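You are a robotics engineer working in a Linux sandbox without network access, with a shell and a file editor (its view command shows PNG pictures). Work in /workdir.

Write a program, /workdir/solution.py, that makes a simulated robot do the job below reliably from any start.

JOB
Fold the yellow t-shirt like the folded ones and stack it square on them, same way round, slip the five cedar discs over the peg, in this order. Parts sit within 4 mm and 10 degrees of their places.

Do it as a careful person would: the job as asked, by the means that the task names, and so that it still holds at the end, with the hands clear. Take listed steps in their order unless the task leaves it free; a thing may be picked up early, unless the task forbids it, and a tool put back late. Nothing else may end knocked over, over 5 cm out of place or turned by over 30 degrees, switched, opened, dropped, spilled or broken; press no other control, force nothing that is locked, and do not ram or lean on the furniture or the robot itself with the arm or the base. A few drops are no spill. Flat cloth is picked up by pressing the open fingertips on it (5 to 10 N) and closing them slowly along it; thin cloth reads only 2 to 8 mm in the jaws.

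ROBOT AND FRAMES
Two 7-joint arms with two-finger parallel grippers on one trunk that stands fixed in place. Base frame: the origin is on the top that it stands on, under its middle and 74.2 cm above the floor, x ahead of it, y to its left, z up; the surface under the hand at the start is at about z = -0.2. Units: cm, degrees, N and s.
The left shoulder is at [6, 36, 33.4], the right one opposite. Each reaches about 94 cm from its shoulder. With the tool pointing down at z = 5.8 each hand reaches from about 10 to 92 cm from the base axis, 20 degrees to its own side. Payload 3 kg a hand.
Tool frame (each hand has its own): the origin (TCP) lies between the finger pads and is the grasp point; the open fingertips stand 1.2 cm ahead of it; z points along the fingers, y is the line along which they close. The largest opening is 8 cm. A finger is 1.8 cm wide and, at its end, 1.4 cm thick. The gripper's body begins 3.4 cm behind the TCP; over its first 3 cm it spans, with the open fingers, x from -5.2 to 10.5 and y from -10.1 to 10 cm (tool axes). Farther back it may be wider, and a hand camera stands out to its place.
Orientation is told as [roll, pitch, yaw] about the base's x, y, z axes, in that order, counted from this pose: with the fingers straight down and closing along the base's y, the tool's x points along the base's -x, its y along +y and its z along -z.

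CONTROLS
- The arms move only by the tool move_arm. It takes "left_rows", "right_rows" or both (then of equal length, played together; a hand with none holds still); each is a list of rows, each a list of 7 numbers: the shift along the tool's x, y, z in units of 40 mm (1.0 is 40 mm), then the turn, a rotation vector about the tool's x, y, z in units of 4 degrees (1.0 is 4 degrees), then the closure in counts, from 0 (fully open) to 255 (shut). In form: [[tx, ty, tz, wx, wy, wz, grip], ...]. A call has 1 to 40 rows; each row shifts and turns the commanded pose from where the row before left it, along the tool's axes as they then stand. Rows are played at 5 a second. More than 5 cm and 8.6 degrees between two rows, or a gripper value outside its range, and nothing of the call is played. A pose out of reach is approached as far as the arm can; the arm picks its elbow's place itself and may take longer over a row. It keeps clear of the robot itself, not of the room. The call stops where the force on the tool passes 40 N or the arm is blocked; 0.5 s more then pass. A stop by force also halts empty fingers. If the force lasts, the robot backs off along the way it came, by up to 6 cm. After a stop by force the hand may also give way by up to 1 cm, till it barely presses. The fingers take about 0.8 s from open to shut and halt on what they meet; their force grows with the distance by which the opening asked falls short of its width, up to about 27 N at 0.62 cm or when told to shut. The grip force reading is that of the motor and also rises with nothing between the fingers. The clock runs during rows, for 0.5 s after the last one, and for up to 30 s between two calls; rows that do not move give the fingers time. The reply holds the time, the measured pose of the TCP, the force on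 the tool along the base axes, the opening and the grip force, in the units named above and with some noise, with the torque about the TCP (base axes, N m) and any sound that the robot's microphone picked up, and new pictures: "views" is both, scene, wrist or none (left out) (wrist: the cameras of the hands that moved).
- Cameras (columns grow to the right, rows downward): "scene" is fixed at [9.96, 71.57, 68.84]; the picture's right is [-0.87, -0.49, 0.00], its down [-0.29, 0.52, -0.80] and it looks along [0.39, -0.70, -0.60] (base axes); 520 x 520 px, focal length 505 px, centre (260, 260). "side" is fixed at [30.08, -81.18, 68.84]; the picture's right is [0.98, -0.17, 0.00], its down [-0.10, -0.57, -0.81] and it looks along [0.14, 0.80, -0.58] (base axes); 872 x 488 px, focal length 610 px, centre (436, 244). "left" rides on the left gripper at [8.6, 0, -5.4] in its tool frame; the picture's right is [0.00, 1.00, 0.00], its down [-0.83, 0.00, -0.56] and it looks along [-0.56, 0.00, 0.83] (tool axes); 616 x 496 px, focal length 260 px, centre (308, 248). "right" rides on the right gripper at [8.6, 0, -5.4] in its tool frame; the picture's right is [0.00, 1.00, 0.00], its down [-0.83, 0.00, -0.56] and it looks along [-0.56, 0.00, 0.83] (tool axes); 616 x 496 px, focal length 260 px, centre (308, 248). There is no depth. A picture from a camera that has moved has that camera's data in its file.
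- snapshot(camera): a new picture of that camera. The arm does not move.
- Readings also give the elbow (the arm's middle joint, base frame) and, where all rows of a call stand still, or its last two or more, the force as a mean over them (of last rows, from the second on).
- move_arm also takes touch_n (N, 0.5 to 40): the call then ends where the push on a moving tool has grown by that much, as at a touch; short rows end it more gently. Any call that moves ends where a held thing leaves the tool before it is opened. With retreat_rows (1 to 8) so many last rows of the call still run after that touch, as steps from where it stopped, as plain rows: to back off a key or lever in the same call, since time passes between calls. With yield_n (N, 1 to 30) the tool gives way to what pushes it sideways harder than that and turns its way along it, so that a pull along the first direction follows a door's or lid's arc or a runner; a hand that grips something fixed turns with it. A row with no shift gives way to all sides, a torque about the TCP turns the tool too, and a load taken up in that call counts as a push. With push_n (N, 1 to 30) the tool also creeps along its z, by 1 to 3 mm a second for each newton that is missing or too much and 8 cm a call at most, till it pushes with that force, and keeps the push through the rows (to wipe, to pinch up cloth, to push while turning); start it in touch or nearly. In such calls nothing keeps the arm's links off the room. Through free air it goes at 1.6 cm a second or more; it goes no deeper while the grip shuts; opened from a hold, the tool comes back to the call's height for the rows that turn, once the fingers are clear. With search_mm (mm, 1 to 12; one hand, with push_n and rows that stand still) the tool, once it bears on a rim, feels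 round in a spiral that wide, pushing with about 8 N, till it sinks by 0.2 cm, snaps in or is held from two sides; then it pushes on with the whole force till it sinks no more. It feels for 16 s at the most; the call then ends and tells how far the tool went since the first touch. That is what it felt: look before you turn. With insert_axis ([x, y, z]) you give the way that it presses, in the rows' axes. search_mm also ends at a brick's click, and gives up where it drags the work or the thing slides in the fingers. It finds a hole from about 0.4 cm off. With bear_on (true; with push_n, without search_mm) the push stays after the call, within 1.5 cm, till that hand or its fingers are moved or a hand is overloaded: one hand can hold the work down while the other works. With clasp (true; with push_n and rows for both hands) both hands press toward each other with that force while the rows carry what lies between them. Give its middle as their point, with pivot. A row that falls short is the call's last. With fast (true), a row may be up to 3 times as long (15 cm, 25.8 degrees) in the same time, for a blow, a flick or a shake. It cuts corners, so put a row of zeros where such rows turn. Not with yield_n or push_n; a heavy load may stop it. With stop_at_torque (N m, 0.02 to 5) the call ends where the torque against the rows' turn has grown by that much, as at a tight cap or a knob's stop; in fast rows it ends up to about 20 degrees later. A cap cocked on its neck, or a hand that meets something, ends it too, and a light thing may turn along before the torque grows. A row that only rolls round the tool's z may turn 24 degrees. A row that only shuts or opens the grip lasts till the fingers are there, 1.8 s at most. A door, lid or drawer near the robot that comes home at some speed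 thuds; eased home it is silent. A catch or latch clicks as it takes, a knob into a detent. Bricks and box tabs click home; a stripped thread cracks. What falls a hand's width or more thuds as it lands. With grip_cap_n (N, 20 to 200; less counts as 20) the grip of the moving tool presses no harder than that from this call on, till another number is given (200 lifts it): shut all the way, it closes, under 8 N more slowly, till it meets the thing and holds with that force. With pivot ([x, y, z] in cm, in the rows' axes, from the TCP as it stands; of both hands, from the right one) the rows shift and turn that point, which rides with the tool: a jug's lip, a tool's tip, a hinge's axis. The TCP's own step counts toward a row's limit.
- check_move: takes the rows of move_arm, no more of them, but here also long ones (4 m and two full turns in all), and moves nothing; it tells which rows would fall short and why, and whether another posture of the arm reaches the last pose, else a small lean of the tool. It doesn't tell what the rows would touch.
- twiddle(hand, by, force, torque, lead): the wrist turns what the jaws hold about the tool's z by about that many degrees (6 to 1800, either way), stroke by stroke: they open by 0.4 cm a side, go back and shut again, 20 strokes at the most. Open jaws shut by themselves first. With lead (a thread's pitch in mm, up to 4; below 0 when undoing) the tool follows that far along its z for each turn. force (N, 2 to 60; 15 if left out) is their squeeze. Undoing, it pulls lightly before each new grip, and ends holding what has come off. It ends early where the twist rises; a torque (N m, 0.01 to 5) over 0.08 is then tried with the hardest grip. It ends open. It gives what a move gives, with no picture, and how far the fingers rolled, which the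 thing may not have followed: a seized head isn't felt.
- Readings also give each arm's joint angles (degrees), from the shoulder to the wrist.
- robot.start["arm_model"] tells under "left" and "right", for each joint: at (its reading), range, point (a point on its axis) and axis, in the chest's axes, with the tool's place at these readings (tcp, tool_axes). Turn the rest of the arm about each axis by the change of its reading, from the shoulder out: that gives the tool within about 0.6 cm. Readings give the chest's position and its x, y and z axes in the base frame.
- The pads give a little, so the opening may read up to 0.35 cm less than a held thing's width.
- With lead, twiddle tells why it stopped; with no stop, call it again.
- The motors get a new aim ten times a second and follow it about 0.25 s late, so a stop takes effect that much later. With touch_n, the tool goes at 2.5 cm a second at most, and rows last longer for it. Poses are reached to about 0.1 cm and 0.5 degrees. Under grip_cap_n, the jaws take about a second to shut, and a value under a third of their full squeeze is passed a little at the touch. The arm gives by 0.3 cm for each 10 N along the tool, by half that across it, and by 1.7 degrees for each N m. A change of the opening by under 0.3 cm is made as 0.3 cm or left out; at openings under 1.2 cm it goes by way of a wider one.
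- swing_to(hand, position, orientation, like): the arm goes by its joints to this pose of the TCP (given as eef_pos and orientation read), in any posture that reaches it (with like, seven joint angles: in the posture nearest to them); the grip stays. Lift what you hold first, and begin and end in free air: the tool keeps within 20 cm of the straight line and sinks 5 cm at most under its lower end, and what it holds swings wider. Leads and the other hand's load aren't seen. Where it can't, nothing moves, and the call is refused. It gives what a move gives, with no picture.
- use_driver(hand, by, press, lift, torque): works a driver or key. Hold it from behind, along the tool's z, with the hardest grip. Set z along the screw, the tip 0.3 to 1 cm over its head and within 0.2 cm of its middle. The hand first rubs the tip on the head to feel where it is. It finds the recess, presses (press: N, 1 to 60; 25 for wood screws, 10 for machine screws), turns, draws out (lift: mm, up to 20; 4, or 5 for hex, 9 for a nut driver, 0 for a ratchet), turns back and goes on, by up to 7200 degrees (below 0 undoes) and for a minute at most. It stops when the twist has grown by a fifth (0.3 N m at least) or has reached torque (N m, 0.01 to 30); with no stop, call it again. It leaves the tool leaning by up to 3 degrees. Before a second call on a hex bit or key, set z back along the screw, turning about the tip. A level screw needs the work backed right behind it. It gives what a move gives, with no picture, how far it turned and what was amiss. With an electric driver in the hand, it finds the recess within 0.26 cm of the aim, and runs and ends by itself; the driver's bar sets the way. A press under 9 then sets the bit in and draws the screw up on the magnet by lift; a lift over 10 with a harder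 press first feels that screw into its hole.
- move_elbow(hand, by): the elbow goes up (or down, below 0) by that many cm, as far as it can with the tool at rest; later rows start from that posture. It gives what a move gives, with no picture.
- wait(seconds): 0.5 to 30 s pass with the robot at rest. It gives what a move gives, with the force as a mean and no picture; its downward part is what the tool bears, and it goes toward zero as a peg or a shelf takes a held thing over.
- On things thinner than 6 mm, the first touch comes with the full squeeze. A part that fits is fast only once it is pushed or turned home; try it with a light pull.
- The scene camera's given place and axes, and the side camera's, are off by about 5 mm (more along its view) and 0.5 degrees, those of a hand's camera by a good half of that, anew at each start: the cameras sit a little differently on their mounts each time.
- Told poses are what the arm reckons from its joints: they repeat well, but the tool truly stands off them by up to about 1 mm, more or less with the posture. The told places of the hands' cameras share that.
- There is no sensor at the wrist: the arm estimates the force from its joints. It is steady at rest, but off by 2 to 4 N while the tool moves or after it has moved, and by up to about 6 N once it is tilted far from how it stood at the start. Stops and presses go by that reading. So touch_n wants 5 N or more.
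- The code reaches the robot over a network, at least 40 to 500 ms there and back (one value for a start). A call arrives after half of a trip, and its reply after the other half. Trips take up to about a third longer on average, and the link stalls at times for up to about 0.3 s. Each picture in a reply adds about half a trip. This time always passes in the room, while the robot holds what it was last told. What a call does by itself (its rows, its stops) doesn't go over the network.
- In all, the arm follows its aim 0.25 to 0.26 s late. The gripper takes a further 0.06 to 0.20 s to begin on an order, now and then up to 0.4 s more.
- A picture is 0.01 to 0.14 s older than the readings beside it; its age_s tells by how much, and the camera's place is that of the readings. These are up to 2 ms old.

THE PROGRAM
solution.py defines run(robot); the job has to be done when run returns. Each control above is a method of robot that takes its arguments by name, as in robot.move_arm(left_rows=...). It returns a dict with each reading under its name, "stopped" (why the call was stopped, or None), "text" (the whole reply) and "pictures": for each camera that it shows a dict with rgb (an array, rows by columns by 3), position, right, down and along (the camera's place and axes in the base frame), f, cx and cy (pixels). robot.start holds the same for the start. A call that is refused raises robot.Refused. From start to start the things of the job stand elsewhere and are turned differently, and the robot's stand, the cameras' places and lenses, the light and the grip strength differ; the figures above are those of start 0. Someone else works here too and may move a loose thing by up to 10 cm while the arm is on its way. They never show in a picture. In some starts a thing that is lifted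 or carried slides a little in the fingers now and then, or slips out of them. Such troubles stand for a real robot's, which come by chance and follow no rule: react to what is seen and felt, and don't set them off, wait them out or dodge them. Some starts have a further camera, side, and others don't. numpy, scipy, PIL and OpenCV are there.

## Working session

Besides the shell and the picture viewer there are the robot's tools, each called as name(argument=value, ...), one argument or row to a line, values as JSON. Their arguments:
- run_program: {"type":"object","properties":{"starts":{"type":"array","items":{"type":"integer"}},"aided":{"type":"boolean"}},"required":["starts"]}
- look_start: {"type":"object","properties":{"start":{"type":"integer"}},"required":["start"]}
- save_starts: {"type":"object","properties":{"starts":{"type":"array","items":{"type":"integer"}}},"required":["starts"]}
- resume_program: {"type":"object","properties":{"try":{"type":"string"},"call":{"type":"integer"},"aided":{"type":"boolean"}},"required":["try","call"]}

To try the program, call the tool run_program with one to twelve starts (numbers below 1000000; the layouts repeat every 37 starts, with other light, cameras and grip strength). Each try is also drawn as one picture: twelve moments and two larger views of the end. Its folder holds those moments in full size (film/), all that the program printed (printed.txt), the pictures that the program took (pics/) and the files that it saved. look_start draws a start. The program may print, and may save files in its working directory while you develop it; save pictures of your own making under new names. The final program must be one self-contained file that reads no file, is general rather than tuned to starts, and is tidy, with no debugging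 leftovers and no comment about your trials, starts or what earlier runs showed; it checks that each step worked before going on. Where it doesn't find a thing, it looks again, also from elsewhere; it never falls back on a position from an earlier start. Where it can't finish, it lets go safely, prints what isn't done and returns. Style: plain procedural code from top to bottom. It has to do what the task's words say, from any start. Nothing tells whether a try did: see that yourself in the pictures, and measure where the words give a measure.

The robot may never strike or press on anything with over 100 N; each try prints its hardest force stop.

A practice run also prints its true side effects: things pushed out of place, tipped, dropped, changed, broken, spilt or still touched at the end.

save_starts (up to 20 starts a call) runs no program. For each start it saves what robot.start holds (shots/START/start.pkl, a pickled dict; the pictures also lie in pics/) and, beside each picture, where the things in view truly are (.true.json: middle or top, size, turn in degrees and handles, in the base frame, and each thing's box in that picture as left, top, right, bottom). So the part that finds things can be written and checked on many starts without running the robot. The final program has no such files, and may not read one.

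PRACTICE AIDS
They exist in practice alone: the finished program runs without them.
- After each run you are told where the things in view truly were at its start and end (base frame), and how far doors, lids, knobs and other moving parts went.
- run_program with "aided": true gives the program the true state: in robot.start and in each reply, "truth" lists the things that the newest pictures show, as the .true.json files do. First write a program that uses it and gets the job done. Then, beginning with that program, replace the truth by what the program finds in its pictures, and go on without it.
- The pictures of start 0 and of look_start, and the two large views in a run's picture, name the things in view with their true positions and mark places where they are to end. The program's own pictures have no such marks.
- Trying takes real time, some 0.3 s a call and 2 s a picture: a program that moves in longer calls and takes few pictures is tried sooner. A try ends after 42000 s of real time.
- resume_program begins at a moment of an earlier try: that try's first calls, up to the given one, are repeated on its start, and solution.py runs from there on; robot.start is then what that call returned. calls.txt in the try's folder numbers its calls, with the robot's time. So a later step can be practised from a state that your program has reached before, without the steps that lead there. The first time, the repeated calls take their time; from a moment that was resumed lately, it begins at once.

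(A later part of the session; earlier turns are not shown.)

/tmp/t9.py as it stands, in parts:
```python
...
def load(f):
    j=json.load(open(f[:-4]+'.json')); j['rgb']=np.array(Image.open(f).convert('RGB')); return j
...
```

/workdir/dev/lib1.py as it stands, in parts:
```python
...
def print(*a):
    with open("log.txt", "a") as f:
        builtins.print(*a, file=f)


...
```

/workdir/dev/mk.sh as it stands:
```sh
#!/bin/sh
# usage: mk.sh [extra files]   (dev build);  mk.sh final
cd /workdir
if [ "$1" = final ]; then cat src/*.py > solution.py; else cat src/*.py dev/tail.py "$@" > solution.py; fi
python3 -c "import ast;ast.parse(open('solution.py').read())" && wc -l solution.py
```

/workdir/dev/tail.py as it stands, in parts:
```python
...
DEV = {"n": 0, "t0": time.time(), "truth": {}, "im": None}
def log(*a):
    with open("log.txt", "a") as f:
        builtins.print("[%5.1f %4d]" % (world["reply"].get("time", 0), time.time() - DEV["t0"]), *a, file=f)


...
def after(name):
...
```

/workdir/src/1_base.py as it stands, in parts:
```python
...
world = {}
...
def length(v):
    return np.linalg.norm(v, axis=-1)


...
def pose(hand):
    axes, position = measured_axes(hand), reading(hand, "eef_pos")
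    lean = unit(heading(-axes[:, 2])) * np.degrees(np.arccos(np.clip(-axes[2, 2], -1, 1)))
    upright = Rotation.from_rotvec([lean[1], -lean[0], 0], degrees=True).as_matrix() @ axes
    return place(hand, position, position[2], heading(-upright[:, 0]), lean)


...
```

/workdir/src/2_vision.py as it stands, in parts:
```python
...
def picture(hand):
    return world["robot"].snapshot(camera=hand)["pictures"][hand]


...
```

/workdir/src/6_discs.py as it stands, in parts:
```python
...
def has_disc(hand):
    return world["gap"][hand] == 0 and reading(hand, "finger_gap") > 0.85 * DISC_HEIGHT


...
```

```bash
cd /workdir && cat src/4_plan.py
```

```text
# ---------------------------------------------------------------- planning holds and lays

def span_of(spots):
    """A span is where the two hands are: [x, y, line, width, run]. The line points from the right hand to the left.

    The run is how far to the left of that line the hands start when they lay the cloth down there."""
    across = spots[..., 0, :] - spots[..., 1, :]
    x, y = np.moveaxis(spots.mean(-2), -1, 0)
    return np.stack([x, y, 90 + wrap(heading(across) - 90), length(across), 0 * x], -1)


def lay_frame(lay):
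    """The frame of a laid cloth: toward the left hand, and toward the trailing end."""
    return np.stack([lay[..., :2], unit(lay[..., 2]), unit(lay[..., 2] + 90 * np.sign(lay[..., 4]))], -2)


def move_of(start, lay, *profile, slack=0.0, twist=0.0, tuck=False):
    """A move pinches at one span and lays at another. Its profile has rows of (phase, share of the run, height).

    The phase is 0 at the pinch, 1 at the top of the lay and 2 at its end; the last row is for the opened hands.
    Up to the top, the hands keep some slack. twist is the share of a style's twist that the hands may take.
    With tuck, the wrists lean farther out than at the pinch, which keeps hanging flaps from spreading."""
    rows = np.array([(0, 0, CLEAR_Z), (0, 0, PINCH_Z), *profile])
    ticks = np.arange(2 * len(rows) - 1) / 2
    return {"start": start, "lay": lay, "slack": slack, "twist": twist, "tuck": tuck,
            "profile": np.stack([np.interp(ticks, np.arange(len(rows)), column) for column in rows.T], 1)}


def hanging_move(start, lay, drop, **options):
    """Lift the shirt clear, lower its end onto the table, and draw it out smooth."""
    return move_of(start, lay, *np.linspace((0, 0, 14), (1, 1, drop + 4), 3), (1.2, 0.92, 0.75 * drop),
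                   (2, 0.12, LAY_Z + 3), (2, 0, LAY_Z), (2, -0.06, LAY_Z + 7), **options)


def strip_width():
    return world["pile"]["size"][1] - SPREAD


def side_move(spots, inward):
    """Lift a crease back over the strip, which stays down, and lay it again so that its flap goes under."""
    start, strip = span_of(spots), strip_width()
    lay = span_of(spots + (CREASE_PINCH / 2 - 0.5) * inward[..., None, :]) + (0, 0, 0, STRETCH - 0.5, 0)
    lay[..., 4] = (strip - 2.2) * np.sign(np.sum(unit(lay[..., 2] + 90) * inward, -1))
    return move_of(start, lay, (0.3, 0.1, 6), (0.8, 0.55, strip - 3), (1, 1, strip - 0.9),
                   (2, 0.17, LAY_Z + 3), (2, 0, LAY_Z), (2, -0.15, LAY_Z + 7))


def pile_move(spots):
    """Carry the doubled strip over the peg and lay it on the pile. The opened fingers stroke the pinched loop flat."""
    start, pile, depth = span_of(spots), world["pile"]["frame"], world["pile"]["size"][0]
    lay = start * (0, 0, 0, 1, 0) + np.r_[out_of(pile, (depth / 2 - WIDE_PINCH / 2 - 1.1, 0)), heading(pile[2]), 0.5, depth - 1.5]
    return move_of(start, lay, *np.linspace((0, 0, depth + 6), (1, 1, depth + 12), 4), (1, 1, PILE_TOP + depth + 2),
                   (2, 0.15, PILE_TOP + LAY_Z + 3), (2, 0, PILE_TOP + LAY_Z), (2, -0.2, PILE_TOP + LAY_Z + 0.3), tuck=True)


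def hand_paths(move, style):
    """Both hands' poses along a move, with their cameras outward, and the joints to begin with."""
    phase, behind, height = move["profile"].T
    start, lay, share = move["start"][..., None, :], move["lay"][..., None, :], np.minimum(phase, 1)[:, None]
    span = (1 - share) * start + share * lay
    line, width, across = span[..., 2], span[..., 3:4] - move["slack"] * share * (phase[:, None] <= 1), unit(span[..., 2] + 90)
    width[..., 0, :] += np.clip(20 - width[..., 0, :], 0, 6)
    middle = span[..., :2] + behind[:, None] * lay[..., 4:] * unit(lay[..., 2] + 90)
    blend = np.maximum(0, 1 - abs(phase - np.arange(3)[:, None]))
    paths, joints = {}, {}
    for hand, outward, own in zip(HANDS, (line, line + 180), np.split(style, 2, -1)):
        camera = outward + move["twist"] * (own[..., 6:7] + own[..., 7:] * share[:, 0])
        aside, ahead = own[..., 1:4], own[..., 4:6] + (0, BOW)
        if move["tuck"]:
            aside, ahead = aside[..., :1] + (0, 1, 1) * (TUCK + aside / 3), own[..., 4:6]
        lean = (aside @ blend)[..., None] * unit(camera) - (ahead @ blend[1:])[..., None] * np.sign(lay[..., 4:]) * across
        paths[hand] = place(hand, middle + width / 2 * unit(outward), world["table_z"] + height, camera + 180, lean)
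        joints[hand] = upright(hand, paths[hand][..., 0, :], own[..., 0])
    return paths, joints


def faults_of(move, style):
    paths, joints = hand_paths(move, style)
    poses = np.concatenate(list(paths.values()), -2)
    fingers = [poses[..., :2] + 2.9 * unit(poses[..., 3] + turn) for turn in (90, -90)]
    footing = np.minimum(sample(world["bare"], fingers), sample(world["on_table"], fingers) + 1).min(0)
    odd = np.broadcast_to((style - STYLE[0]) / STYLE[3], footing.shape[:-1] + STYLE[0].shape)
    aloft = np.interp(poses[..., 2] - world["table_z"], (PINCH_Z, LAY_Z, PILE_TOP + LAY_Z), (-2, 0.9, 3))
    return np.concatenate([rehearse(paths, joints), cramped(np.maximum(footing, aloft)), odd], -1)


def improved(faults, x, low, high):
    """Lower the sum of the squared faults by damped Gauss-Newton steps. Gives that sum and the parameters."""
    scale = (high - low) / 10
    for _ in range(12):
        now, *nudged = faults(x + np.vstack([0 * x, 0.05 * np.diag(scale)]))
        slopes = (np.array(nudged) - now) / 0.05
        slopes[np.where(slopes @ now > 0, x <= low, x >= high)] = 0
        steps = [np.linalg.solve(slopes @ slopes.T + damping * np.eye(len(x)), slopes @ now) for damping in np.geomspace(0.05, 5000, 12)]
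        tries = np.clip(x - scale * steps, low, high)
        costs = length(faults(tries)) ** 2
        x = tries[np.argmin(costs)]
        if costs.min() > 0.96 * now @ now - 0.5:
            break
    return costs.min(), x


def best_of(faults, guesses, low, high):
    """Improve the best few guesses that differ, until one is good enough."""
    costs, best = length(faults(guesses)), (np.inf, None)
    for enough in (5, 12, 25, 50, np.inf):
        guess = guesses[np.argmin(costs)]
        costs[length((guesses - guess) / (high - low + 1)) < 0.15] = np.inf
        best = min(best, improved(faults, guess, low, high), key=lambda found: found[0])
        if best[0] < enough:
            break
    return best


def styles():
    """A spread of styles to start from."""
    picks = np.random.default_rng(0).uniform(STYLE[1], STYLE[2], (120, STYLE.shape[1]))
    return STYLE[0] + np.linspace(0, 1, len(picks))[:, None] * (picks - STYLE[0])


def with_style(move):
    cost, style = best_of(lambda style: faults_of(move, style), styles(), *STYLE[1:3])
    return dict(move, style=style, cost=cost)


def pinch_cost(spots):
    """Roughly how hard it is to pinch at pairs of points (left, right)."""
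    span = span_of(spots)[..., None, :]
    leans = np.kron(list(itertools.product((-25, 0), repeat=2)), np.eye(STYLE.shape[1] // 2)[1])
    return (length(faults_of(move_of(span, span), STYLE[0] + leans)) ** 2).min(-1)


def plan_pinch(hold, spots):
    return with_style(move_of(span_of(spots), span_of(spots), twist=hold[0] != "crease"))


def off_bare_table(points):
    room = np.minimum(sample(world["bare"], points), sample(world["on_table"], points) - 1)
    return np.maximum(0, 1.5 - room) * np.sqrt(10 / points.shape[-2])


def placements(shape, width, runs, count):
    """A spread of lays that leave a shape on the bare table."""
    x, y, line = np.random.default_rng(0).uniform((-18, -16, 15), (12, 18, 165), (4000, 3)).T
    lays = np.c_[out_of(world["work"], np.c_[x, y]), line, np.full_like(x, width), np.resize(runs, len(x))]
    lays[:, :2] = out_of(lay_frame(lays), -(shape.min(0) + shape.max(0)) / 2)
    costs = length(off_bare_table(out_of(lay_frame(lays), shape))) ** 2
    return lays[costs < costs.min() + 30][:count]


def held_points(hold):
    """A hold is (step, side, order). These are the points of the flat shirt that the left and the right hand hold."""
    step, side, order = hold
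    u = strip_width() / 2
    points = {"crease": [(u, np.interp(u, *HALF_SHIRT[[6, 5]].T) - 1.3), (u, 1.3)], "edge": [SEAM, HEM],
              "diagonal": [SLEEVE * (-1, 1), HEM], "sleeves": [SLEEVE * (-1, 1), SLEEVE]}[step]
    return np.array(points)[::order] * (side, 1)


def cross_ends():
    """Where the left and the right hand lift the strip, from its middle. After a miss, that is nearer its sides."""
    return np.array([(side * (5.1 + 0.5 * world["missed"]), -0.6) for side in (1, -1)])


def holds_after(hold):
    """The holds that the shirt offers when it has been laid down from this one."""
    step, side, order = hold
    if step == "crease":
        return [None]
    offered = {"edge": [("crease", -side), ("crease", side), ("edge", -side), ("diagonal", side)],
               "diagonal": [("edge", side), ("sleeves", 1)], "sleeves": [("diagonal", side), ("diagonal", -side)]}[step]
    return [(*kind, way) for kind in offered for way in (order, -order)]


def hanging(held, points):
    """Where points of the shirt hang below two held ones: along their line, and down from it."""
    along, down = np.moveaxis(into(frame_at(held.mean(0), heading(held[0] - held[1])), points), -1, 0)
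    return np.stack([along, abs(down) - 1], -1)


def later_moves(hold, following, frames):
    """What comes after laying the shirt down in these frames: the next pinch, or the last two folds."""
    def landed(points):
        return out_of(frames, hanging(held_points(hold), points))

    if following:
        return [move_of(*[span_of(landed(held_points(following)))] * 2, twist=0.3 * (following[0] != "crease"))]
    return [side_move(landed(held_points(hold) * (-1, 1)), -frames[..., 2, :]),
            pile_move(landed(cross_ends() + (0, SHIRT_LENGTH / 2)) - (0, 2))]


def plan_lay(hold, following, begun=None):
    """The move that lays the shirt down from a hold so that the following one can be taken, face up if that is a crease.

    begun is the planned pinch. Without it, only the way down from the top is judged."""
    held = held_points(hold)
    shape, flat = hanging(held, SHIRT_RIM[::2]), length(held[0] - held[1])
    pinched = flat + 2 * (hold[0] == "crease") if begun is None else begun["start"][3]
    drop, width = shape[:, 1].max() + 1, max(flat, pinched) + STRETCH
    slack = min(width - pinched + 1, np.inf if hold[0] == "sleeves" else 7)
    ways = [1, -1] if following and following[0] != "crease" else [np.sign(unit(heading(held[0] - held[1]) + 90) @ (DOT - held[0]))]

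    def move_to(lay):
        move = hanging_move(lay if begun is None else begun["start"], lay, drop, slack=slack, twist=hold[0] != "crease")
        return dict(move, profile=move["profile"][move["profile"][:, 0] >= (begun is None)])

    def faults(x):
        frames, run = lay_frame(x[:, :5]), abs(x[:, 4:5])
        moves = [move_to(x[:, :5])] + later_moves(hold, following, frames)
        line = np.linspace((-0.5, 0), (0.5, 0), 7)
        swept = np.hstack([out_of(frames, across * line) + share * run[..., None] * frames[:, 2:]
                           for share, across in ((0, width), (0.5, 24), (1, min(width, 36)))])
        return np.hstack([off_bare_table(out_of(frames, shape)), np.maximum(0, 2 - sample(world["bare"], swept)), (run - drop - 4) / 2.5]
                         + [faults_of(move, style) for move, style in zip(moves, np.split(x[:, 5:], len(moves), 1))])

    plans, own, (usual, low, high, _) = [], slice(5, 5 + STYLE.shape[1]), np.tile(STYLE, 2 if following else 3)
    for way in sorted(ways):
        lays = placements(shape, width, way * (drop + np.array([4, -2])), 240)
        runs = sorted(way * np.array([0.75 * drop + 2, drop + 6]))
        guesses = np.c_[lays, np.tile(usual, (len(lays), 1))]
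        if begun is not None:
            guesses[:, own] = begun["style"]
        plans.append(best_of(faults, guesses, np.r_[-20, -90, 0, width, runs[0], low], np.r_[100, 40, 180, width, runs[1], high]))
        if plans[0][0] < 15:
            break
    cost, x = min(plans, key=lambda plan: plan[0])
    return dict(move_to(x[:5]), style=x[own], cost=cost)


def cost_from(hold, limit):
    """The cost of the cheapest chain of moves from a hold to the pile, or limit if none is cheaper."""
    if hold is None:
        return 0
    best = limit
    for following in holds_after(hold) if limit > MOVE_COST * (STEPS.index(hold[0]) + 1) else []:
        left = best - MOVE_COST - 8
        rest = cost_from(following, left)
        if rest < left:
            if (hold, following) not in world["lay_costs"]:
                world["lay_costs"][hold, following] = plan_lay(hold, following)["cost"]
            best = min(best, MOVE_COST + rest + world["lay_costs"][hold, following])
    return best


def too_costly():
    """The cost from which a plan isn't worth trying. It is higher where even the last folds are cramped."""
    return 8 * MOVE_COST + min(cost_from(("crease", side, order), np.inf) for side in (1, -1) for order in (1, -1))


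def wariness(hand, spot):
    """A cost for the times that a hand has gone for this spot in vain."""
    return 15 * sum(other == hand and length(q[:2] - spot) < 5 for other, q in world["tried"]) ** 2


def best_move(offers):
    """The first move of the cheapest chain to the pile. An offer is a cost, a hold and where to pinch for it."""
    best, limit = None, too_costly()
    offers = [(cost + sum(map(wariness, HANDS, spots)), hold, plan_pinch(hold, spots)) for cost, hold, spots in offers]
    for cost, hold, begun in sorted(offers, key=lambda offer: offer[0] + MOVE_COST * STEPS.index(offer[1][0]) + offer[2]["cost"]):
        for following in holds_after(hold):
            left = limit - cost - begun["cost"] - 5
            rest = cost_from(following, left)
            if rest < left:
                move = plan_lay(hold, following, begun)
                if cost + move["cost"] + rest < limit:
                    best, limit = dict(move, hold=hold), cost + move["cost"] + rest
    return best


def pinch_spot(shirt, lie, point):
    """Where to pinch a corner of the shirt, with room for the fingers, and how far that is from where it should be."""
    ring = unit(np.arange(0, 360, 10))
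    expected, within = on_table(lie, [point, point + unit(heading((in_shirt(point + 2.5 * ring) > 0) @ ring))])
    found = shirt["outline"][np.argmin(length(shirt["outline"] - (expected + 4 * (expected - within))))]
    spot = inside_corner(shirt, found)
    return np.r_[spot, max(length(found - expected), length(spot - found) - 1.5 - world["missed"])]


def crease_spots(shirt, lie, ends):
    """Where to pinch the two ends of a crease, and how far that is from where they should be."""
    steps, spots = np.arange(-4, 8, 0.2), []
    for end in ends:
        line = on_table(lie, end + steps[:, None] * unit(heading(ends.mean(0) - end)))
        first = np.argmax((sample(shirt["depth"], line) > 1.2 + world["missed"] / 2) & (sample(world["free"], line) > 2.4))
        spots.append(np.r_[line[first], abs(steps[first])])
    return np.array(spots)


def holds_on(shirt, lie):
    """The holds that the shirt offers in this lie."""
    face, offers = face_of(lie, shirt), []
    for step, side, order in itertools.product(STEPS, (1, -1), (1, -1)):
        held = held_points((step, side, order))
        if step == "sleeves" and side < 0:
            continue
        if step == "crease" and (face != 1 or past_crease(lie, held).max() > -3 or sleeve_on_top(shirt, lie, side)):
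            continue
        spots = crease_spots(shirt, lie, held) if step == "crease" else np.array([pinch_spot(shirt, lie, point) for point in held])
        misses = spots[:, 2] / np.where(abs(held[:, 0]) == SLEEVE[0], 2.2, 1)
        if misses.max() < 3.9 and all(lies_single(lie, point) for point in held):
            cost = 4 * sum(np.maximum(0, misses - 1) ** 2)
            offers += [(cost + 20 * (up > face), (step, side * up, order), spots[:, :2]) for up in ([face] if face else [1, -1])]
    return offers


def holds_by_tips(shirt):
    """Where the shirt's lie isn't known, two far-apart corners are taken to be the ends of its sleeves."""
    pairs = [(60 * (blunt_a + blunt_b) + 50 - length(a - b), np.array([a, b]))
             for (blunt_a, a, _), (blunt_b, b, _) in itertools.permutations(tips_of(shirt)[:6], 2) if length(a - b) > 33]
    return [(cost, ("sleeves", 1, 1), spots) for cost, spots in sorted(pairs, key=lambda found: found[0])[:6]]


def plan_trail(hand):
    """Stops along which one hand trails the hanging shirt out, away from the pile, so that both its ends can be pinched."""
    shape = np.array([[-24, 0], [-10, 5], [-10, -5], [5, 9], [5, -9], [14, 7], [14, -7], [22, 6], [22, -6]])
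    lays = placements(shape, 0, [48, 48, 40, 25, 8], 500)
    frames, run, yaw = lay_frame(lays), lays[:, 4:], lays[:, 2] + 180 * (hand == "left")
    lifted = raised(pose(hand), max(0, world["table_z"] + 30 - pose(hand)[2]))
    high, low = (place(hand, frames[:, 0] + along * frames[:, 1], world["table_z"] + height, yaw, -10 * unit(yaw))
                 for along, height in ((14 + run / 4, 37 + run[:, 0] / 3), (14 - 0.75 * run, LAY_Z)))
    paths = np.hstack([np.linspace(lifted, high, 6, axis=1), np.linspace(high, low, 5, axis=1)])
    faults = rehearse({hand: paths}, {hand: np.array(reading(hand, "joint angles"))})
    costs = length(np.hstack([faults, off_bare_table(out_of(frames, shape)), np.sqrt(2 * (48 - run))])) ** 2
    costs += sum(pinch_cost(out_of(frames, [(22, aside), (-22, aside)])) for aside in (-5, 5)) / 2
    return [{hand: q} for q in paths[np.argmin(costs), [0, 5, -1]]]
```

```bash
cd /workdir && ls; d=$(ls -d */*046*start479* */*046*start469* 2>/dev/null); echo $d; for x in $d; do echo == $x; grep -n -A200 "locate_peg" $x/log.txt | grep -E "locate_peg|find_peg|touch |slip_over|remark" | cut -c1-190 | head -70; done
```

```text
dev
pics
runs
shots
solution.py
src
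src_v1
start0
view
runs/046_start469 runs/046_start479
== runs/046_start469
128:[866.5 7250] locate_peg True [31.44, 17.73, 8.84] {'centre': None, 'yaw': None, 'foot_top_z': None}
129-[873.1 7257]    find_peg [30.54, 17.55, 8.84]
133-[888.9 7275]    touch True z 1.99 [21.02, -1.89] [0.1, 1.6, 1.1] 5.59
136-[900.7 7299]    touch True z 1.29 [39.93, -7.01] [-1.7, 0.8, 3.5] 3.49
139-[921.4 7318]    touch False z 1.45 [41.56, -7.41] [-0.7, 0.9, 0.4] 6.5
142-[932.6 7335]    touch True z 11.05 [31.56, 17.83] [-0.8, 0.5, 1.7] 3.52
144-[936.5 7345]    touch True z 11.02 [31.56, 17.86] [-0.6, 0.5, 1.7] 3.52
145-[943.5 7385]    remark: ['the right tool went since the first touch: [0.25, -0.39, -1.68]', 'stopped in row 8 (right hand): it sank and bears again, or is held from two sides'] [7.98, 3.
147-[944.9 7390]    touch True z 9.33 [31.8, 17.45] [-0.1, 1.2, 1.1] 3.46
148-[946.3 7394]    touch True z 9.32 [31.8, 17.44] [0.1, 0.7, 1.3] 3.46
149-[947.7 7399]    touch True z 9.31 [31.8, 17.44] [0.1, 0.8, 1.1] 3.46
150-[950.3 7403]    slip_over_peg True [7.98, 5.56]
151-[954.9 7408]    find_peg [30.72, 17.78, 8.84]
152-[958.3 7412]    find_peg [31.21, 17.05, 8.84]
153-[959.8 7414]    find_peg [31.3, 17.01, 8.84]
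155-[966.5 7421]    find_peg [32.04, 18.54, 8.84]
156-[967.9 7423]    find_peg [32.17, 18.69, 8.84]
157:[967.9 7423] locate_peg True [31.74, 17.85, 8.84] {'centre': None, 'yaw': None, 'foot_top_z': None}
158-[974.6 7430]    find_peg [30.8, 17.85, 8.84]
163-[991.0 7447]    touch True z 2.01 [23.77, 4.89] [-1.0, 0.3, 0.7] 5.56
165-[1002.7 7466]    touch True z 1.27 [39.99, -6.97] [-0.3, 0.2, 1.2] 3.45
168-[1020.5 7484]    touch False z 1.47 [39.9, -7.15] [0.5, -0.5, 2.8] 6.5
171-[1032.1 7502]    touch True z 11.05 [31.74, 17.88] [-0.7, 0.1, 1.7] 3.46
173-[1035.9 7512]    touch True z 11.04 [31.79, 17.9] [-1.2, 0.1, 0.9] 3.46
174-[1052.6 7566]    remark: ['the right tool went since the first touch: [-0.01, -0.6, -4.88]', 'stopped in row 8 (right hand): it sank and bears again, or is held from two sides'] [7.98, 3
176-[1055.1 7572]    slip_over_peg True [7.98, 5.56]
177-[1060.7 7579]    find_peg [30.77, 17.89, 8.84]
181-[1077.8 7596]    touch True z 2.01 [23.53, 11.67] [0.5, 0.8, 1.6] 5.56
184-[1090.3 7623]    touch True z 1.28 [40.04, -7.01] [-0.2, 0.1, 0.3] 3.46
187-[1108.3 7640]    touch False z 1.37 [39.84, -7.5] [0.5, -0.3, 1.7] 6.46
190-[1120.1 7662]    touch True z 10.91 [31.74, 17.8] [-2.2, 1.1, 1.4] 3.46
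192-[1123.8 7677]    touch True z 10.88 [31.75, 17.79] [-1.4, 0.0, 1.9] 3.46
193-[1129.5 7700]    remark: ['the right tool went since the first touch: [-0.02, -0.07, -4.73]', 'stopped in row 8 (right hand): it sank and bears again, or is held from two sides'] [7.98, 
195-[1132.1 7710]    slip_over_peg True [7.98, 5.56]
196-[1137.8 7717]    find_peg [30.71, 18.02, 8.84]
200-[1152.7 7731]    touch False z 1.64 [17.62, 17.94] [-1.3, 0.4, 2.2] 5.56
203-[1162.9 7748]    touch True z 1.59 [39.97, -6.95] [-1.5, 0.1, 0.9] 3.4
207-[1184.0 7769]    touch False z 1.32 [42.34, -7.33] [-0.8, 1.0, 0.6] 6.5
211-[1201.4 7791]    find_peg [30.71, 18.03, 8.84]
212-[1204.8 7794]    find_peg [31.09, 17.36, 8.84]
213-[1206.3 7796]    find_peg [31.15, 17.32, 8.84]
214-[1212.9 7803]    find_peg [31.95, 18.88, 8.84]
215-[1214.4 7805]    find_peg [32.05, 19.0, 8.84]
216:[1214.4 7805] locate_peg True [31.6, 18.16, 8.84] {'centre': None, 'yaw': None, 'foot_top_z': None}
217-[1221.0 7811]    find_peg [30.76, 18.05, 8.84]
221-[1236.0 7826]    touch False z 1.64 [39.84, -9.18] [-1.4, -0.2, 1.4] 5.56
223-[1245.9 7841]    touch True z 1.61 [39.98, -6.96] [-1.3, 0.8, 0.8] 3.18
226-[1267.0 7862]    touch False z 1.39 [42.21, -7.83] [-0.3, 0.4, 1.1] 6.48
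229-[1278.9 7883]    touch True z 10.96 [31.68, 18.16] [-1.2, 1.3, 0.1] 3.46
231-[1282.8 7903]    touch True z 10.95 [31.68, 18.23] [-0.7, 0.8, -0.3] 3.46
232-[1300.2 7991]    remark: ['the right tool went since the first touch: [0.08, -0.11, 0.0]'] [7.98, 3.46] []
234-[1308.8 8007]    touch True z 1.42 [40.07, -6.94] [-0.3, 0.3, 0.9] 3.46
235-[1317.8 8015]    find_peg [31.2, 17.35, 8.84]
236-[1319.2 8017]    find_peg [31.15, 17.31, 8.84]
238-[1325.9 8022]    find_peg [31.96, 18.84, 8.84]
239-[1327.4 8024]    find_peg [32.05, 19.01, 8.84]
240:[1327.4 8024] locate_peg True [31.6, 18.16, 8.84] {'centre': None, 'yaw': None, 'foot_top_z': None}
241-[1327.4 8024]    slip_over_peg False [7.98, 7.96]
243-[1336.4 8032]    find_peg [30.71, 18.01, 8.84]
246-[1353.0 8044]    touch False z 1.42 [40.6, -7.05] [-0.8, -0.3, 0.7] 6.46
249-[1364.9 8064]    touch True z 11.03 [31.55, 18.12] [-0.1, 0.5, 0.0] 3.46
251-[1368.8 8080]    touch True z 11.01 [31.52, 18.16] [0.2, 0.2, 0.2] 3.46
252-[1386.2 8160]    remark: ['the right tool went since the first touch: [-0.14, 0.0, 0.0]'] [7.98, 3.46] []
254-[1394.7 8179]    touch True z 1.42 [39.98, -6.9] [0.2, 0.7, 1.3] 3.46
255-[1403.8 8190]    find_peg [31.2, 17.34, 8.84]
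256-[1405.2 8192]    find_peg [31.13, 17.33, 8.84]
258-[1411.9 8199]    find_peg [31.92, 18.89, 8.84]
259-[1413.3 8201]    find_peg [32.03, 19.0, 8.84]
260:[1413.3 8201] locate_peg True [31.58, 18.16, 8.84] {'centre': None, 'yaw': None, 'foot_top_z': None}
261-[1413.3 8201]    slip_over_peg False [7.98, 7.96]
== runs/046_start479
85:[590.5 5505] locate_peg True [35.13, 10.16, 9.27] {'centre': None, 'yaw': None, 'foot_top_z': None}
86-[596.2 5511]    find_peg [34.31, 10.06, 9.27]
90-[612.1 5529]    touch True z 2.01 [28.94, -13.83] [0.4, 0.5, 0.3] 5.6
93-[623.3 5549]    touch True z 2.11 [47.04, -13.01] [0.3, 0.5, 0.6] 3.74
96-[643.2 5570]    touch False z 1.40 [48.01, -14.15] [1.6, 0.6, 0.4] 6.46
100-[659.5 5585]    find_peg [34.35, 10.07, 9.27]
105-[676.0 5601]    touch False z 1.55 [44.87, -7.3] [0.8, -0.1, 0.0] 5.57
107-[685.5 5617]    touch True z 1.56 [46.99, -12.95] [1.4, 1.2, 0.5] 3.47
110-[703.1 5634]    touch False z 1.41 [46.91, -12.77] [-0.1, -0.1, -0.7] 6.47
113-[714.6 5651]    touch True z 10.98 [35.17, 10.17] [0.5, 0.4, 0.3] 3.58
115-[718.8 5670]    touch True z 10.07 [35.07, 10.13] [0.4, 0.4, -1.0] 3.58
116-[720.2 5674]    touch True z 10.07 [35.07, 10.13] [1.3, 0.5, -0.8] 3.58
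117-[721.5 5677]    touch True z 10.07 [35.07, 10.13] [0.8, 0.5, -0.6] 3.58
118-[722.9 5680]    touch True z 10.07 [35.07, 10.13] [1.1, 0.3, -0.5] 3.58
119-[725.5 5684]    slip_over_peg True [7.94, 5.57]
120-[729.8 5689]    find_peg [34.32, 10.11, 9.27]
124-[745.1 5706]    touch True z 2.03 [28.36, -2.82] [0.7, -0.1, 1.1] 5.56
126-[757.2 5733]    touch True z 1.30 [46.91, -12.98] [0.9, 1.0, 0.3] 3.55
130-[778.5 5755]    touch False z 1.41 [47.76, -14.49] [1.3, 0.0, -1.4] 6.46
133-[790.2 5775]    touch True z 10.93 [35.11, 10.12] [0.6, 1.3, -0.8] 3.5
135-[793.9 5787]    touch True z 10.82 [35.07, 10.21] [0.7, 0.2, -0.4] 3.48
136-[797.7 5809]    remark: ['the right tool went since the first touch: [-0.02, -0.16, -1.44]', 'stopped in row 8 (right hand): it sank and bears again, or is held from two sides'] [7.94, 3
138-[799.1 5814]    touch True z 9.33 [35.04, 9.98] [1.1, -1.5, -1.0] 3.48
139-[800.5 5819]    touch True z 9.31 [35.05, 9.97] [0.9, -1.5, -0.8] 3.48
140-[801.9 5824]    touch True z 9.31 [35.05, 9.96] [0.8, -1.2, -0.8] 3.48
141-[804.5 5828]    slip_over_peg True [7.94, 5.58]
142-[808.7 5833]    find_peg [34.37, 10.25, 9.27]
143-[812.2 5837]    find_peg [34.42, 10.09, 9.27]
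145-[818.7 5844]    find_peg [35.55, 10.58, 9.27]
146-[820.1 5846]    find_peg [35.71, 10.61, 9.27]
147:[820.1 5846] locate_peg True [35.06, 10.35, 9.27] {'centre': None, 'yaw': None, 'foot_top_z': None}
148-[825.8 5852]    find_peg [34.34, 10.27, 9.27]
152-[840.9 5868]    touch True z 2.00 [26.84, 2.24] [-0.1, 0.1, -0.4] 5.58
155-[852.8 5889]    touch True z 1.28 [46.99, -12.91] [1.6, -0.3, 0.0] 3.5
159-[872.0 5909]    touch False z 1.40 [47.92, -13.2] [0.9, 0.8, 0.0] 6.5
162-[884.7 5929]    touch True z 11.01 [35.03, 10.37] [1.2, 0.2, 0.6] 3.56
164-[888.2 5943]    touch True z 10.98 [35.03, 10.42] [1.7, 0.1, 0.9] 3.56
165-[897.6 5982]    remark: ['the right tool went since the first touch: [-0.05, -0.5, -4.8]', 'stopped in row 8 (right hand): it sank and bears again, or is held from two sides'] [7.94, 3.5
167-[900.3 5991]    slip_over_peg True [7.94, 5.56]
168-[905.4 5997]    find_peg [34.12, 10.47, 9.27]
169-[908.9 6001]    find_peg [34.22, 10.29, 9.27]
171-[915.3 6007]    find_peg [35.47, 10.71, 9.27]
172-[916.8 6009]    find_peg [35.54, 10.76, 9.27]
173:[916.8 6009] locate_peg True [34.88, 10.52, 9.27] {'centre': None, 'yaw': None, 'foot_top_z': None}
174-[922.4 6015]    find_peg [34.12, 10.45, 9.27]
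178-[937.7 6030]    touch True z 2.01 [25.17, 9.44] [-0.2, 0.9, 2.1] 5.56
181-[949.8 6053]    touch True z 1.29 [46.96, -12.89] [1.0, 0.7, 0.2] 3.47
185-[970.0 6074]    touch False z 1.34 [48.16, -13.88] [1.8, 0.2, 0.0] 6.47
188-[982.2 6094]    touch True z 10.96 [34.91, 10.47] [1.6, 0.4, 0.1] 3.55
190-[986.1 6109]    touch True z 10.83 [34.92, 10.56] [0.7, 0.9, -0.5] 3.53
191-[990.2 6150]    remark: ['the right tool went since the first touch: [-0.08, -0.07, -0.71]', 'stopped in row 8 (right hand): it sank and bears again, or is held from two sides'] [7.94, 3
193-[991.6 6156]    touch True z 9.95 [34.81, 10.45] [0.9, -0.7, 0.4] 3.5
194-[992.9 6161]    touch True z 9.95 [34.81, 10.45] [0.8, -0.8, 0.3] 3.5
195-[994.2 6166]    touch True z 9.95 [34.81, 10.44] [0.6, -1.2, 0.3] 3.5
196-[996.6 6171]    slip_over_peg True [7.94, 5.62]
197-[1000.8 6175]    find_peg [34.21, 10.69, 9.27]
198-[1004.3 6179]    find_peg [34.3, 10.54, 9.27]
200-[1010.8 6186]    find_peg [35.54, 11.01, 9.27]
201-[1012.3 6188]    find_peg [35.6, 11.04, 9.27]
202:[1012.3 6188] locate_peg True [34.95, 10.79, 9.27] {'centre': None, 'yaw': None, 'foot_top_z': None}
203-[1018.0 6193]    find_peg [34.22, 10.68, 9.27]
207-[1032.9 6209]    touch True z 2.01 [22.06, 19.39] [0.5, 0.4, 1.0] 5.6
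212-[1046.8 6225]    find_peg [34.19, 10.65, 9.27]
216-[1062.6 6241]    touch True z 2.02 [23.83, 19.92] [0.7, 0.7, 0.0] 5.6
218-[1075.1 6261]    touch True z 1.59 [47.02, -12.96] [1.2, 0.6, -0.2] 3.47
222-[1095.5 6284]    touch False z 1.33 [48.32, -13.87] [1.6, 0.8, 1.4] 6.47
225-[1107.4 6304]    touch True z 10.94 [35.0, 10.81] [0.5, 0.3, 0.6] 3.53
227-[1111.4 6322]    touch True z 10.78 [34.95, 10.89] [1.0, 0.0, 0.6] 3.5
228-[1119.9 6371]    remark: ['the right tool went since the first touch: [-0.17, -0.65, -2.21]', 'stopped in row 8 (right hand): it sank and bears again, or is held from two sides'] [7.94, 
230-[1122.3 6376]    slip_over_peg True [7.94, 5.58]
```

```bash
cd /workdir && cat dev/r12.py; ls runs | tail -4; cat runs/047*/log.txt | cut -c1-250 | head -30; sed -n '261,330p' runs/046_start469/log.txt | cut -c1-200; cat runs/046_start469/printed.txt | tail -20 | cut -c1-300
```

```text
def run(robot):
    world.update(pickle.load(open("/workdir/runs/046_start473/world.pkl", "rb")) if 0 else {}, robot=robot, reply=robot.start, gap=dict.fromkeys(HANDS, 2.8), table_z=-0.9, obstacles={}, tried=[])
    world["work"] = frame_at(WORK[:2], WORK[2])
    plain = robot.swing_to
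    def shot(tag):
        print(tag, [(np.round(pose(h)).tolist(), reading(h, "finger_gap"), np.round(reading(h, "joint angles")).tolist()) for h in HANDS])
        for c in ("scene", "right", "left"):
            robot.snapshot(camera=c)
    shot("start")
    after("swing_straight")(lambda out, h, q, j: shot("swung " + h))
    view_from_above("right", world["work"][0], 50, 10, ["left"])
    shot("end")

WORK = [31.566929365834763, -21.45653734461011, -30.500000000000004]
046_start477
046_start478
046_start479
047_start473
[1413.3 8201]    slip_over_peg False [7.98, 7.96]
[1419.4 8207]    discs [[38.9, -6.5], [21.0, 25.3], [43.1, 18.0]] err []
[1421.6 8210]    find_peg [30.74, 18.03, 8.84]
[1421.6 8210]    discs [[21.0, 25.0], [38.7, -6.2], [30.7, 17.8], [44.4, 13.4], [55.1, 10.2]] err []
[1427.4 8216]    discs [[40.5, -7.1], [22.7, 24.8]] err []
[1437.5 8224]    touch False z 1.39 [40.48, -7.08] [-0.2, 1.0, 1.7] 6.46
[1437.5 8224]    lower 0.19 6.5 [40.5, -7.1, 0.6, 130.4, 0.1, -0.0]  
[1443.3 8231]    grip_centred True [7.98, 3.46]
[1449.0 8244]    touch True z 11.03 [31.64, 18.11] [0.8, 0.3, 1.4] 3.46
[1451.4 8257]    closed [3.46]
[1452.8 8265]    touch True z 11.01 [31.56, 18.16] [-0.7, 0.6, 0.1] 3.46
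[1470.2 8356]    remark: ['the right tool went since the first touch: [0.06, -0.16, 0.0]'] [7.98, 3.46] []
[1470.2 8356]    closed [3.46]
[1478.8 8374]    touch True z 1.45 [40.09, -6.94] [-1.0, 1.4, -0.7] 3.46
[1487.9 8385]    find_peg [31.2, 17.35, 8.84]
[1489.4 8387]    find_peg [31.16, 17.29, 8.84]
[1489.4 8392]    swung r [-8, 0, 8, 0, -1, 0, 0]  
[1496.0 8394]    find_peg [31.92, 18.83, 8.84]
[1497.5 8396]    find_peg [32.05, 19.01, 8.84]
[1497.5 8396] locate_peg True [31.61, 18.15, 8.84] {'centre': None, 'yaw': None, 'foot_top_z': None}
[1497.5 8396]    slip_over_peg False [7.98, 7.96]
[1503.6 8402]    discs [[38.8, -6.4], [20.9, 25.3], [29.9, 20.7]] err []
[1505.8 8405]    find_peg [30.68, 17.99, 8.84]
[1505.8 8405]    discs [[21.0, 24.9], [38.6, -6.0], [30.7, 17.7]] err []
[1511.6 8411]    discs [[40.5, -7.0], [19.8, -22.0]] err []
[1521.9 8419]    touch False z 1.41 [40.43, -6.98] [-1.6, -0.1, 1.1] 6.46
[1521.9 8419]    lower 0.21 6.5 [40.4, -7.0, 0.6, 130.8, 0.2, -0.4]  
[1528.0 8425]    grip_centred True [7.98, 3.46]
[1533.6 8437]    touch True z 11.03 [31.65, 18.15] [-0.6, -0.1, 1.5] 3.46
[1536.0 8447]    closed [3.46]
[1537.6 8453]    touch True z 11.03 [31.63, 18.16] [-0.7, 0.1, 0.8] 3.46
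[1545.3 8492]    remark: ['the right tool went since the first touch: [0.12, -0.35, -4.01]', 'stopped in row 8 (right hand): it sank and bears again, or is held from two sides'] [7.98, 3.46] [[-96, -3
[1545.3 8492]    closed [3.46]
[1547.7 8498]    slip_over_peg True [7.98, 5.56]
[1553.3 8503]    find_peg [30.81, 18.24, 8.84]
[1556.7 8506]    find_peg [31.16, 17.53, 8.84]
[1558.2 8508]    find_peg [31.24, 17.51, 8.84]
[1558.2 8512]    swung r [-10, 0, 10, 0, -1, 0, 0]  
[1564.8 8513]    find_peg [32.04, 19.1, 8.84]
[1566.3 8515]    find_peg [32.11, 19.23, 8.84]
[1566.3 8515] locate_peg True [31.67, 18.37, 8.84] {'centre': None, 'yaw': None, 'foot_top_z': None}
[1572.9 8520]    find_peg [30.84, 18.21, 8.84]
[1572.9 8520]    discs [[21.0, 24.9], [30.7, 17.9]] err []
[1572.9 8520] plan_grasp ('right', [21.8, 25.1, 0.8, 180.0, 12.0, -0.0], 3.6)  
[1579.6 8525]    discs [[23.2, 25.1], [31.6, 18.2]] err []
[1591.1 8534]    touch True z 2.16 [23.28, 25.18] [-1.6, -0.3, 0.3] 5.56
[1592.0 8536]    lower 1.05 5.6 [23.3, 25.2, 1.5, 180.0, 12.0, 0.1]  
[1603.3 8551]    touch True z 1.41 [40.08, -6.95] [-0.3, 0.6, -1.2] 3.27
[1606.7 8554]    fetch_disc True [7.98, 5.56]
[1611.5 8558]    discs [[39.4, -7.7], [19.9, -22.1]] err []
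[1621.8 8565]    touch False z 1.34 [39.28, -7.63] [-1.3, 0.0, -0.3] 6.46
[1621.8 8565]    lower 0.14 6.5 [39.3, -7.6, 0.6, 130.4, 0.1, -0.1]  
[1628.1 8572]    grip_centred True [7.98, 3.46]
[1633.8 8583]    touch True z 10.93 [31.58, 18.45] [-0.7, 0.4, 0.0] 3.46
[1636.2 8593]    closed [3.46]
[1637.6 8599]    touch True z 10.91 [31.61, 18.37] [-0.1, 0.8, 1.1] 3.46
[1648.6 8657]    remark: ['the right tool went since the first touch: [0.04, -0.58, -2.4]', 'stopped in row 8 (right hand): it sank and bears again, or is held from two sides'] [7.98, 3.46] [[-96, -39
[1648.6 8657]    closed [3.46]
[1651.0 8663]    slip_over_peg True [7.98, 5.56]
[1656.7 8668]    find_peg [30.7, 18.01, 8.84]
[1660.1 8671]    find_peg [31.2, 17.38, 8.84]
[1661.5 8673]    find_peg [31.12, 17.39, 8.84]
[1661.5 8676]    swung r [-9, 0, 9, 0, -1, 0, 0]  
[1668.2 8678]    find_peg [31.95, 18.98, 8.84]
[1669.6 8679]    find_peg [32.02, 19.04, 8.84]
[1669.6 8679] locate_peg True [31.57, 18.22, 8.84] {'centre': None, 'yaw': None, 'foot_top_z': None}
[1676.3 8684]    find_peg [30.74, 18.03, 8.84]
[1676.3 8684]    discs [[30.6, 17.9], [44.3, 13.5]] err []
[1676.3 8684]    thread_discs True [7.98, 7.96]cat: 'runs/047*/log.txt': No such file or directory
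```

```bash
cd /workdir && cat dev/r2.py; python3 - <<'E'
import json,glob
f=sorted(glob.glob('shots/0/pics/*scene.true.json')+glob.glob('shots/*/pics/*scene*.true.json'))[0]
for t in json.load(open(f)) if isinstance(json.load(open(f)),list) else json.load(open(f)).get('things',[]):
    if 'board' in t['name'] or 'peg' in t['name'] or 'disc' in t['name']: print(str(t)[:400])
E
```

```text
def run(robot):
    world.update(robot=robot, reply=robot.start, gap=dict.fromkeys(HANDS, 8), table_z=0.0, obstacles={})
    if not survey():
        return print("no survey")
    shirt = look_at_shirt()
    world["free"] = np.minimum(world["free"], -shirt["depth"])
    world["obstacles"]["heap"] = (shirt["depth"], 9)
    print(thread_discs())
{'name': 'cedar disc', 'centre': [30.3, -2.8, 1.2], 'size': [3.6, 3.6, 1.6], 'yaw': 84.0, 'tilt': 21, 'foot_top_z': [-0.3, 2.7], 'box': [340, 297, 359, 311]}
{'name': 'cedar disc', 'centre': [28.7, 7.2, 1.4], 'size': [3.6, 3.6, 1.6], 'yaw': 96.0, 'tilt': 0, 'foot_top_z': [0.6, 2.2], 'box': [328, 329, 349, 348]}
{'name': 'cedar disc', 'centre': [28.0, 13.8, 1.4], 'size': [3.6, 3.6, 1.6], 'yaw': 96.0, 'tilt': 0, 'foot_top_z': [0.6, 2.2], 'box': [317, 353, 339, 374]}
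{'name': 'cedar disc', 'centre': [27.4, 20.4, 1.4], 'size': [3.6, 3.6, 1.6], 'yaw': 96.0, 'tilt': 0, 'foot_top_z': [0.6, 2.2], 'box': [305, 381, 327, 403]}
{'name': 'cedar disc', 'centre': [22.7, 29.6, 1.1], 'size': [3.6, 3.6, 1.6], 'yaw': 67.0, 'tilt': 18, 'foot_top_z': [-0.4, 2.5], 'box': [306, 436, 332, 463]}
{'name': 'washing board', 'centre': [50.8, 21.6, 4.6], 'size': [23.0, 35.0, 9.6], 'yaw': 96.0, 'tilt': 0, 'foot_top_z': [-0.2, 9.4], 'box': [74, 314, 306, 436]}
{'name': 'cedar board', 'centre': [28.0, 13.8, 0.2], 'size': [32.0, 5.5, 0.8], 'yaw': 96.0, 'tilt': 0, 'foot_top_z': [-0.2, 0.6], 'box': [279, 306, 365, 448]}
```

```bash
cd /workdir && cp dev/r2.py dev/r13.py && cat >> dev/r13.py <<'E'


@after("touch_down")
def _(out, hand, q):
    if hand == "right" and has_disc(hand) and q[2] > world["table_z"] + 9.3:
        picture("right")
        p = pose("right")
        discs = sorted([t for t in DEV["things"] if t["name"] == "cedar disc"], key=lambda t: length(np.array(t["centre"]) - p[:3]))
        b = DEV["truth"]["washing board"]
        log("   TRUTH hand", np.round(p, 2).tolist(), "disc-hand", np.round(np.array(discs[0]["centre"]) - p[:3], 2).tolist(), discs[0]["tilt"], "others", [t["centre"] for t in discs[1:] if length(np.array(t["centre"][:2]) - p[:2]) < 2], "board", b["centre"], b["yaw"], "est", np.round(world["peg"], 2).tolist())
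E
dev/mk.sh dev/r13.py
```

```text
1876 solution.py
```

run_program(
  starts=[469,479],
  aided=true,
)

```text
start 469: the program ran to its end; ended at 672 s after 336 calls; force stops 0; side effects: none; picture: runs/048_start469/film.png
truly, at the start (base frame, cm): yellow t-shirt middle [52.3, -33.7, 2.2], its own corners (two of the hem, then the upper outer ends) [[49.7, -35.9, 0.0], [52.4, -35.6, -0.7], [60.8, -39.7, -0.7], [46.3, -25.3, -0.6]], the middle of its top edge [55.8, -30.5, -0.6], 21% lying open; cedar disc middle [21.9, -1.6, 0.8], turned 113.0 degrees; cedar disc middle [22.8, 5.2, 0.8], turned 92.0 degrees; cedar disc middle [22.6, 11.8, 0.8], turned 92.0 degrees; cedar disc middle [19.1, 18.1, 0.7], turned -18.0 degrees; cedar disc middle [22.1, 25.0, 0.8], turned 92.0 degrees; folded green t-shirt middle [50.0, 17.9, 3.1], turned 93.0 degrees; folded blue t-shirt middle [50.0, 18.7, 1.0], turned 91.0 degrees; washing board middle [45.9, 18.2, 4.0], turned 92.0 degrees; orange towel middle [55.7, 45.5, 1.7], its own corners [[55.7, 53.5, -0.3], [46.0, 43.2, 0.7], [64.9, 40.8, -0.5], [52.1, 51.4, 4.5]], 24% lying open
truly, at the end (base frame, cm): yellow t-shirt middle [52.3, -33.7, 2.2], its own corners (two of the hem, then the upper outer ends) [[49.7, -35.9, 0.0], [52.4, -35.6, -0.7], [60.8, -39.7, -0.7], [46.3, -25.3, -0.6]], the middle of its top edge [55.8, -30.5, -0.6], 21% lying open; cedar disc middle [31.5, 18.6, 0.8], turned -178.0 degrees; cedar disc middle [31.5, 18.5, 2.4], turned 154.0 degrees; cedar disc middle [31.5, 18.5, 4.0], turned 153.0 degrees; cedar disc middle [39.4, -9.3, 0.0], turned -12.0 degrees; cedar disc middle [22.1, 25.0, 0.8], turned 92.0 degrees; folded green t-shirt middle [50.1,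 18.3, 3.1], turned 92.0 degrees; washing board middle [46.0, 18.7, 4.0], turned 91.0 degrees; folded blue t-shirt middle [50.1, 19.2, 1.0], turned 90.0 degrees; cedar board middle [22.6, 11.8, -0.4], turned 92.0 degrees
False

start 479: the program ran to its end; ended at 623 s after 323 calls; force stops 0; side effects: none; picture: runs/048_start479/film.png
truly, at the start (base frame, cm): yellow t-shirt middle [69.9, -46.6, 2.7], its own corners (two of the hem, then the upper outer ends) [[66.8, -48.0, 0.5], [69.4, -48.5, -0.2], [76.5, -54.7, -0.3], [66.3, -36.9, -0.2]], the middle of its top edge [74.1, -44.5, -0.2], 22% lying open; cedar disc middle [28.1, -14.3, 0.9], turned 119.0 degrees; cedar disc middle [28.8, -3.6, 1.2], turned 102.0 degrees; cedar disc middle [27.5, 2.8, 1.2], turned 102.0 degrees; cedar disc middle [26.1, 9.3, 1.2], turned 102.0 degrees; cedar disc middle [23.1, 19.1, 1.0], turned -96.0 degrees; folded green t-shirt middle [53.4, 13.4, 3.5], turned 103.0 degrees; folded blue t-shirt middle [53.3, 14.3, 1.4], turned 101.0 degrees; washing board middle [49.3, 13.1, 4.4], turned 102.0 degrees; cedar board middle [27.5, 2.8, 0.0], turned 102.0 degrees; orange towel middle [54.4, 41.6, 2.1], its own corners [[53.1, 49.6, 0.1], [45.2, 37.8, 1.1], [64.3, 38.5, -0.1], [49.9, 46.8, 5.0]], 24% lying open
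truly, at the end (base frame, cm): yellow t-shirt middle [69.9, -46.6, 2.7], its own corners (two of the hem, then the upper outer ends) [[66.8, -48.0, 0.5], [69.4, -48.5, -0.2], [76.5, -54.7, -0.3], [66.3, -36.9, -0.2]], the middle of its top edge [74.1, -44.5, -0.2], 22% lying open; cedar disc middle [35.2, 11.1, 1.2], turned -156.0 degrees; cedar disc middle [35.2, 11.1, 2.8], turned 174.0 degrees; cedar disc middle [35.1, 11.1, 4.4], turned 116.0 degrees; cedar disc middle [35.2, 11.1, 6.0], turned 166.0 degrees; cedar disc middle [35.2, 11.1, 7.6], turned -31.0 degrees; folded green t-shirt middle [53.6, 13.9, 3.5], turned 102.0 degrees; washing board middle [49.5, 13.7, 4.4], turned 100.0 degrees; folded blue t-shirt middle [53.5, 14.9, 1.4], turned 99.0 degrees; cedar board middle [27.5, 2.8, 0.0], turned 102.0 degrees; orange towel middle [54.4, 41.6, 2.1], its own corners [[53.1, 49.6, 0.1], [45.2, 37.8, 1.1], [64.3, 38.5, -0.1], [49.9, 46.8, 5.0]], 24% lying open
True
```

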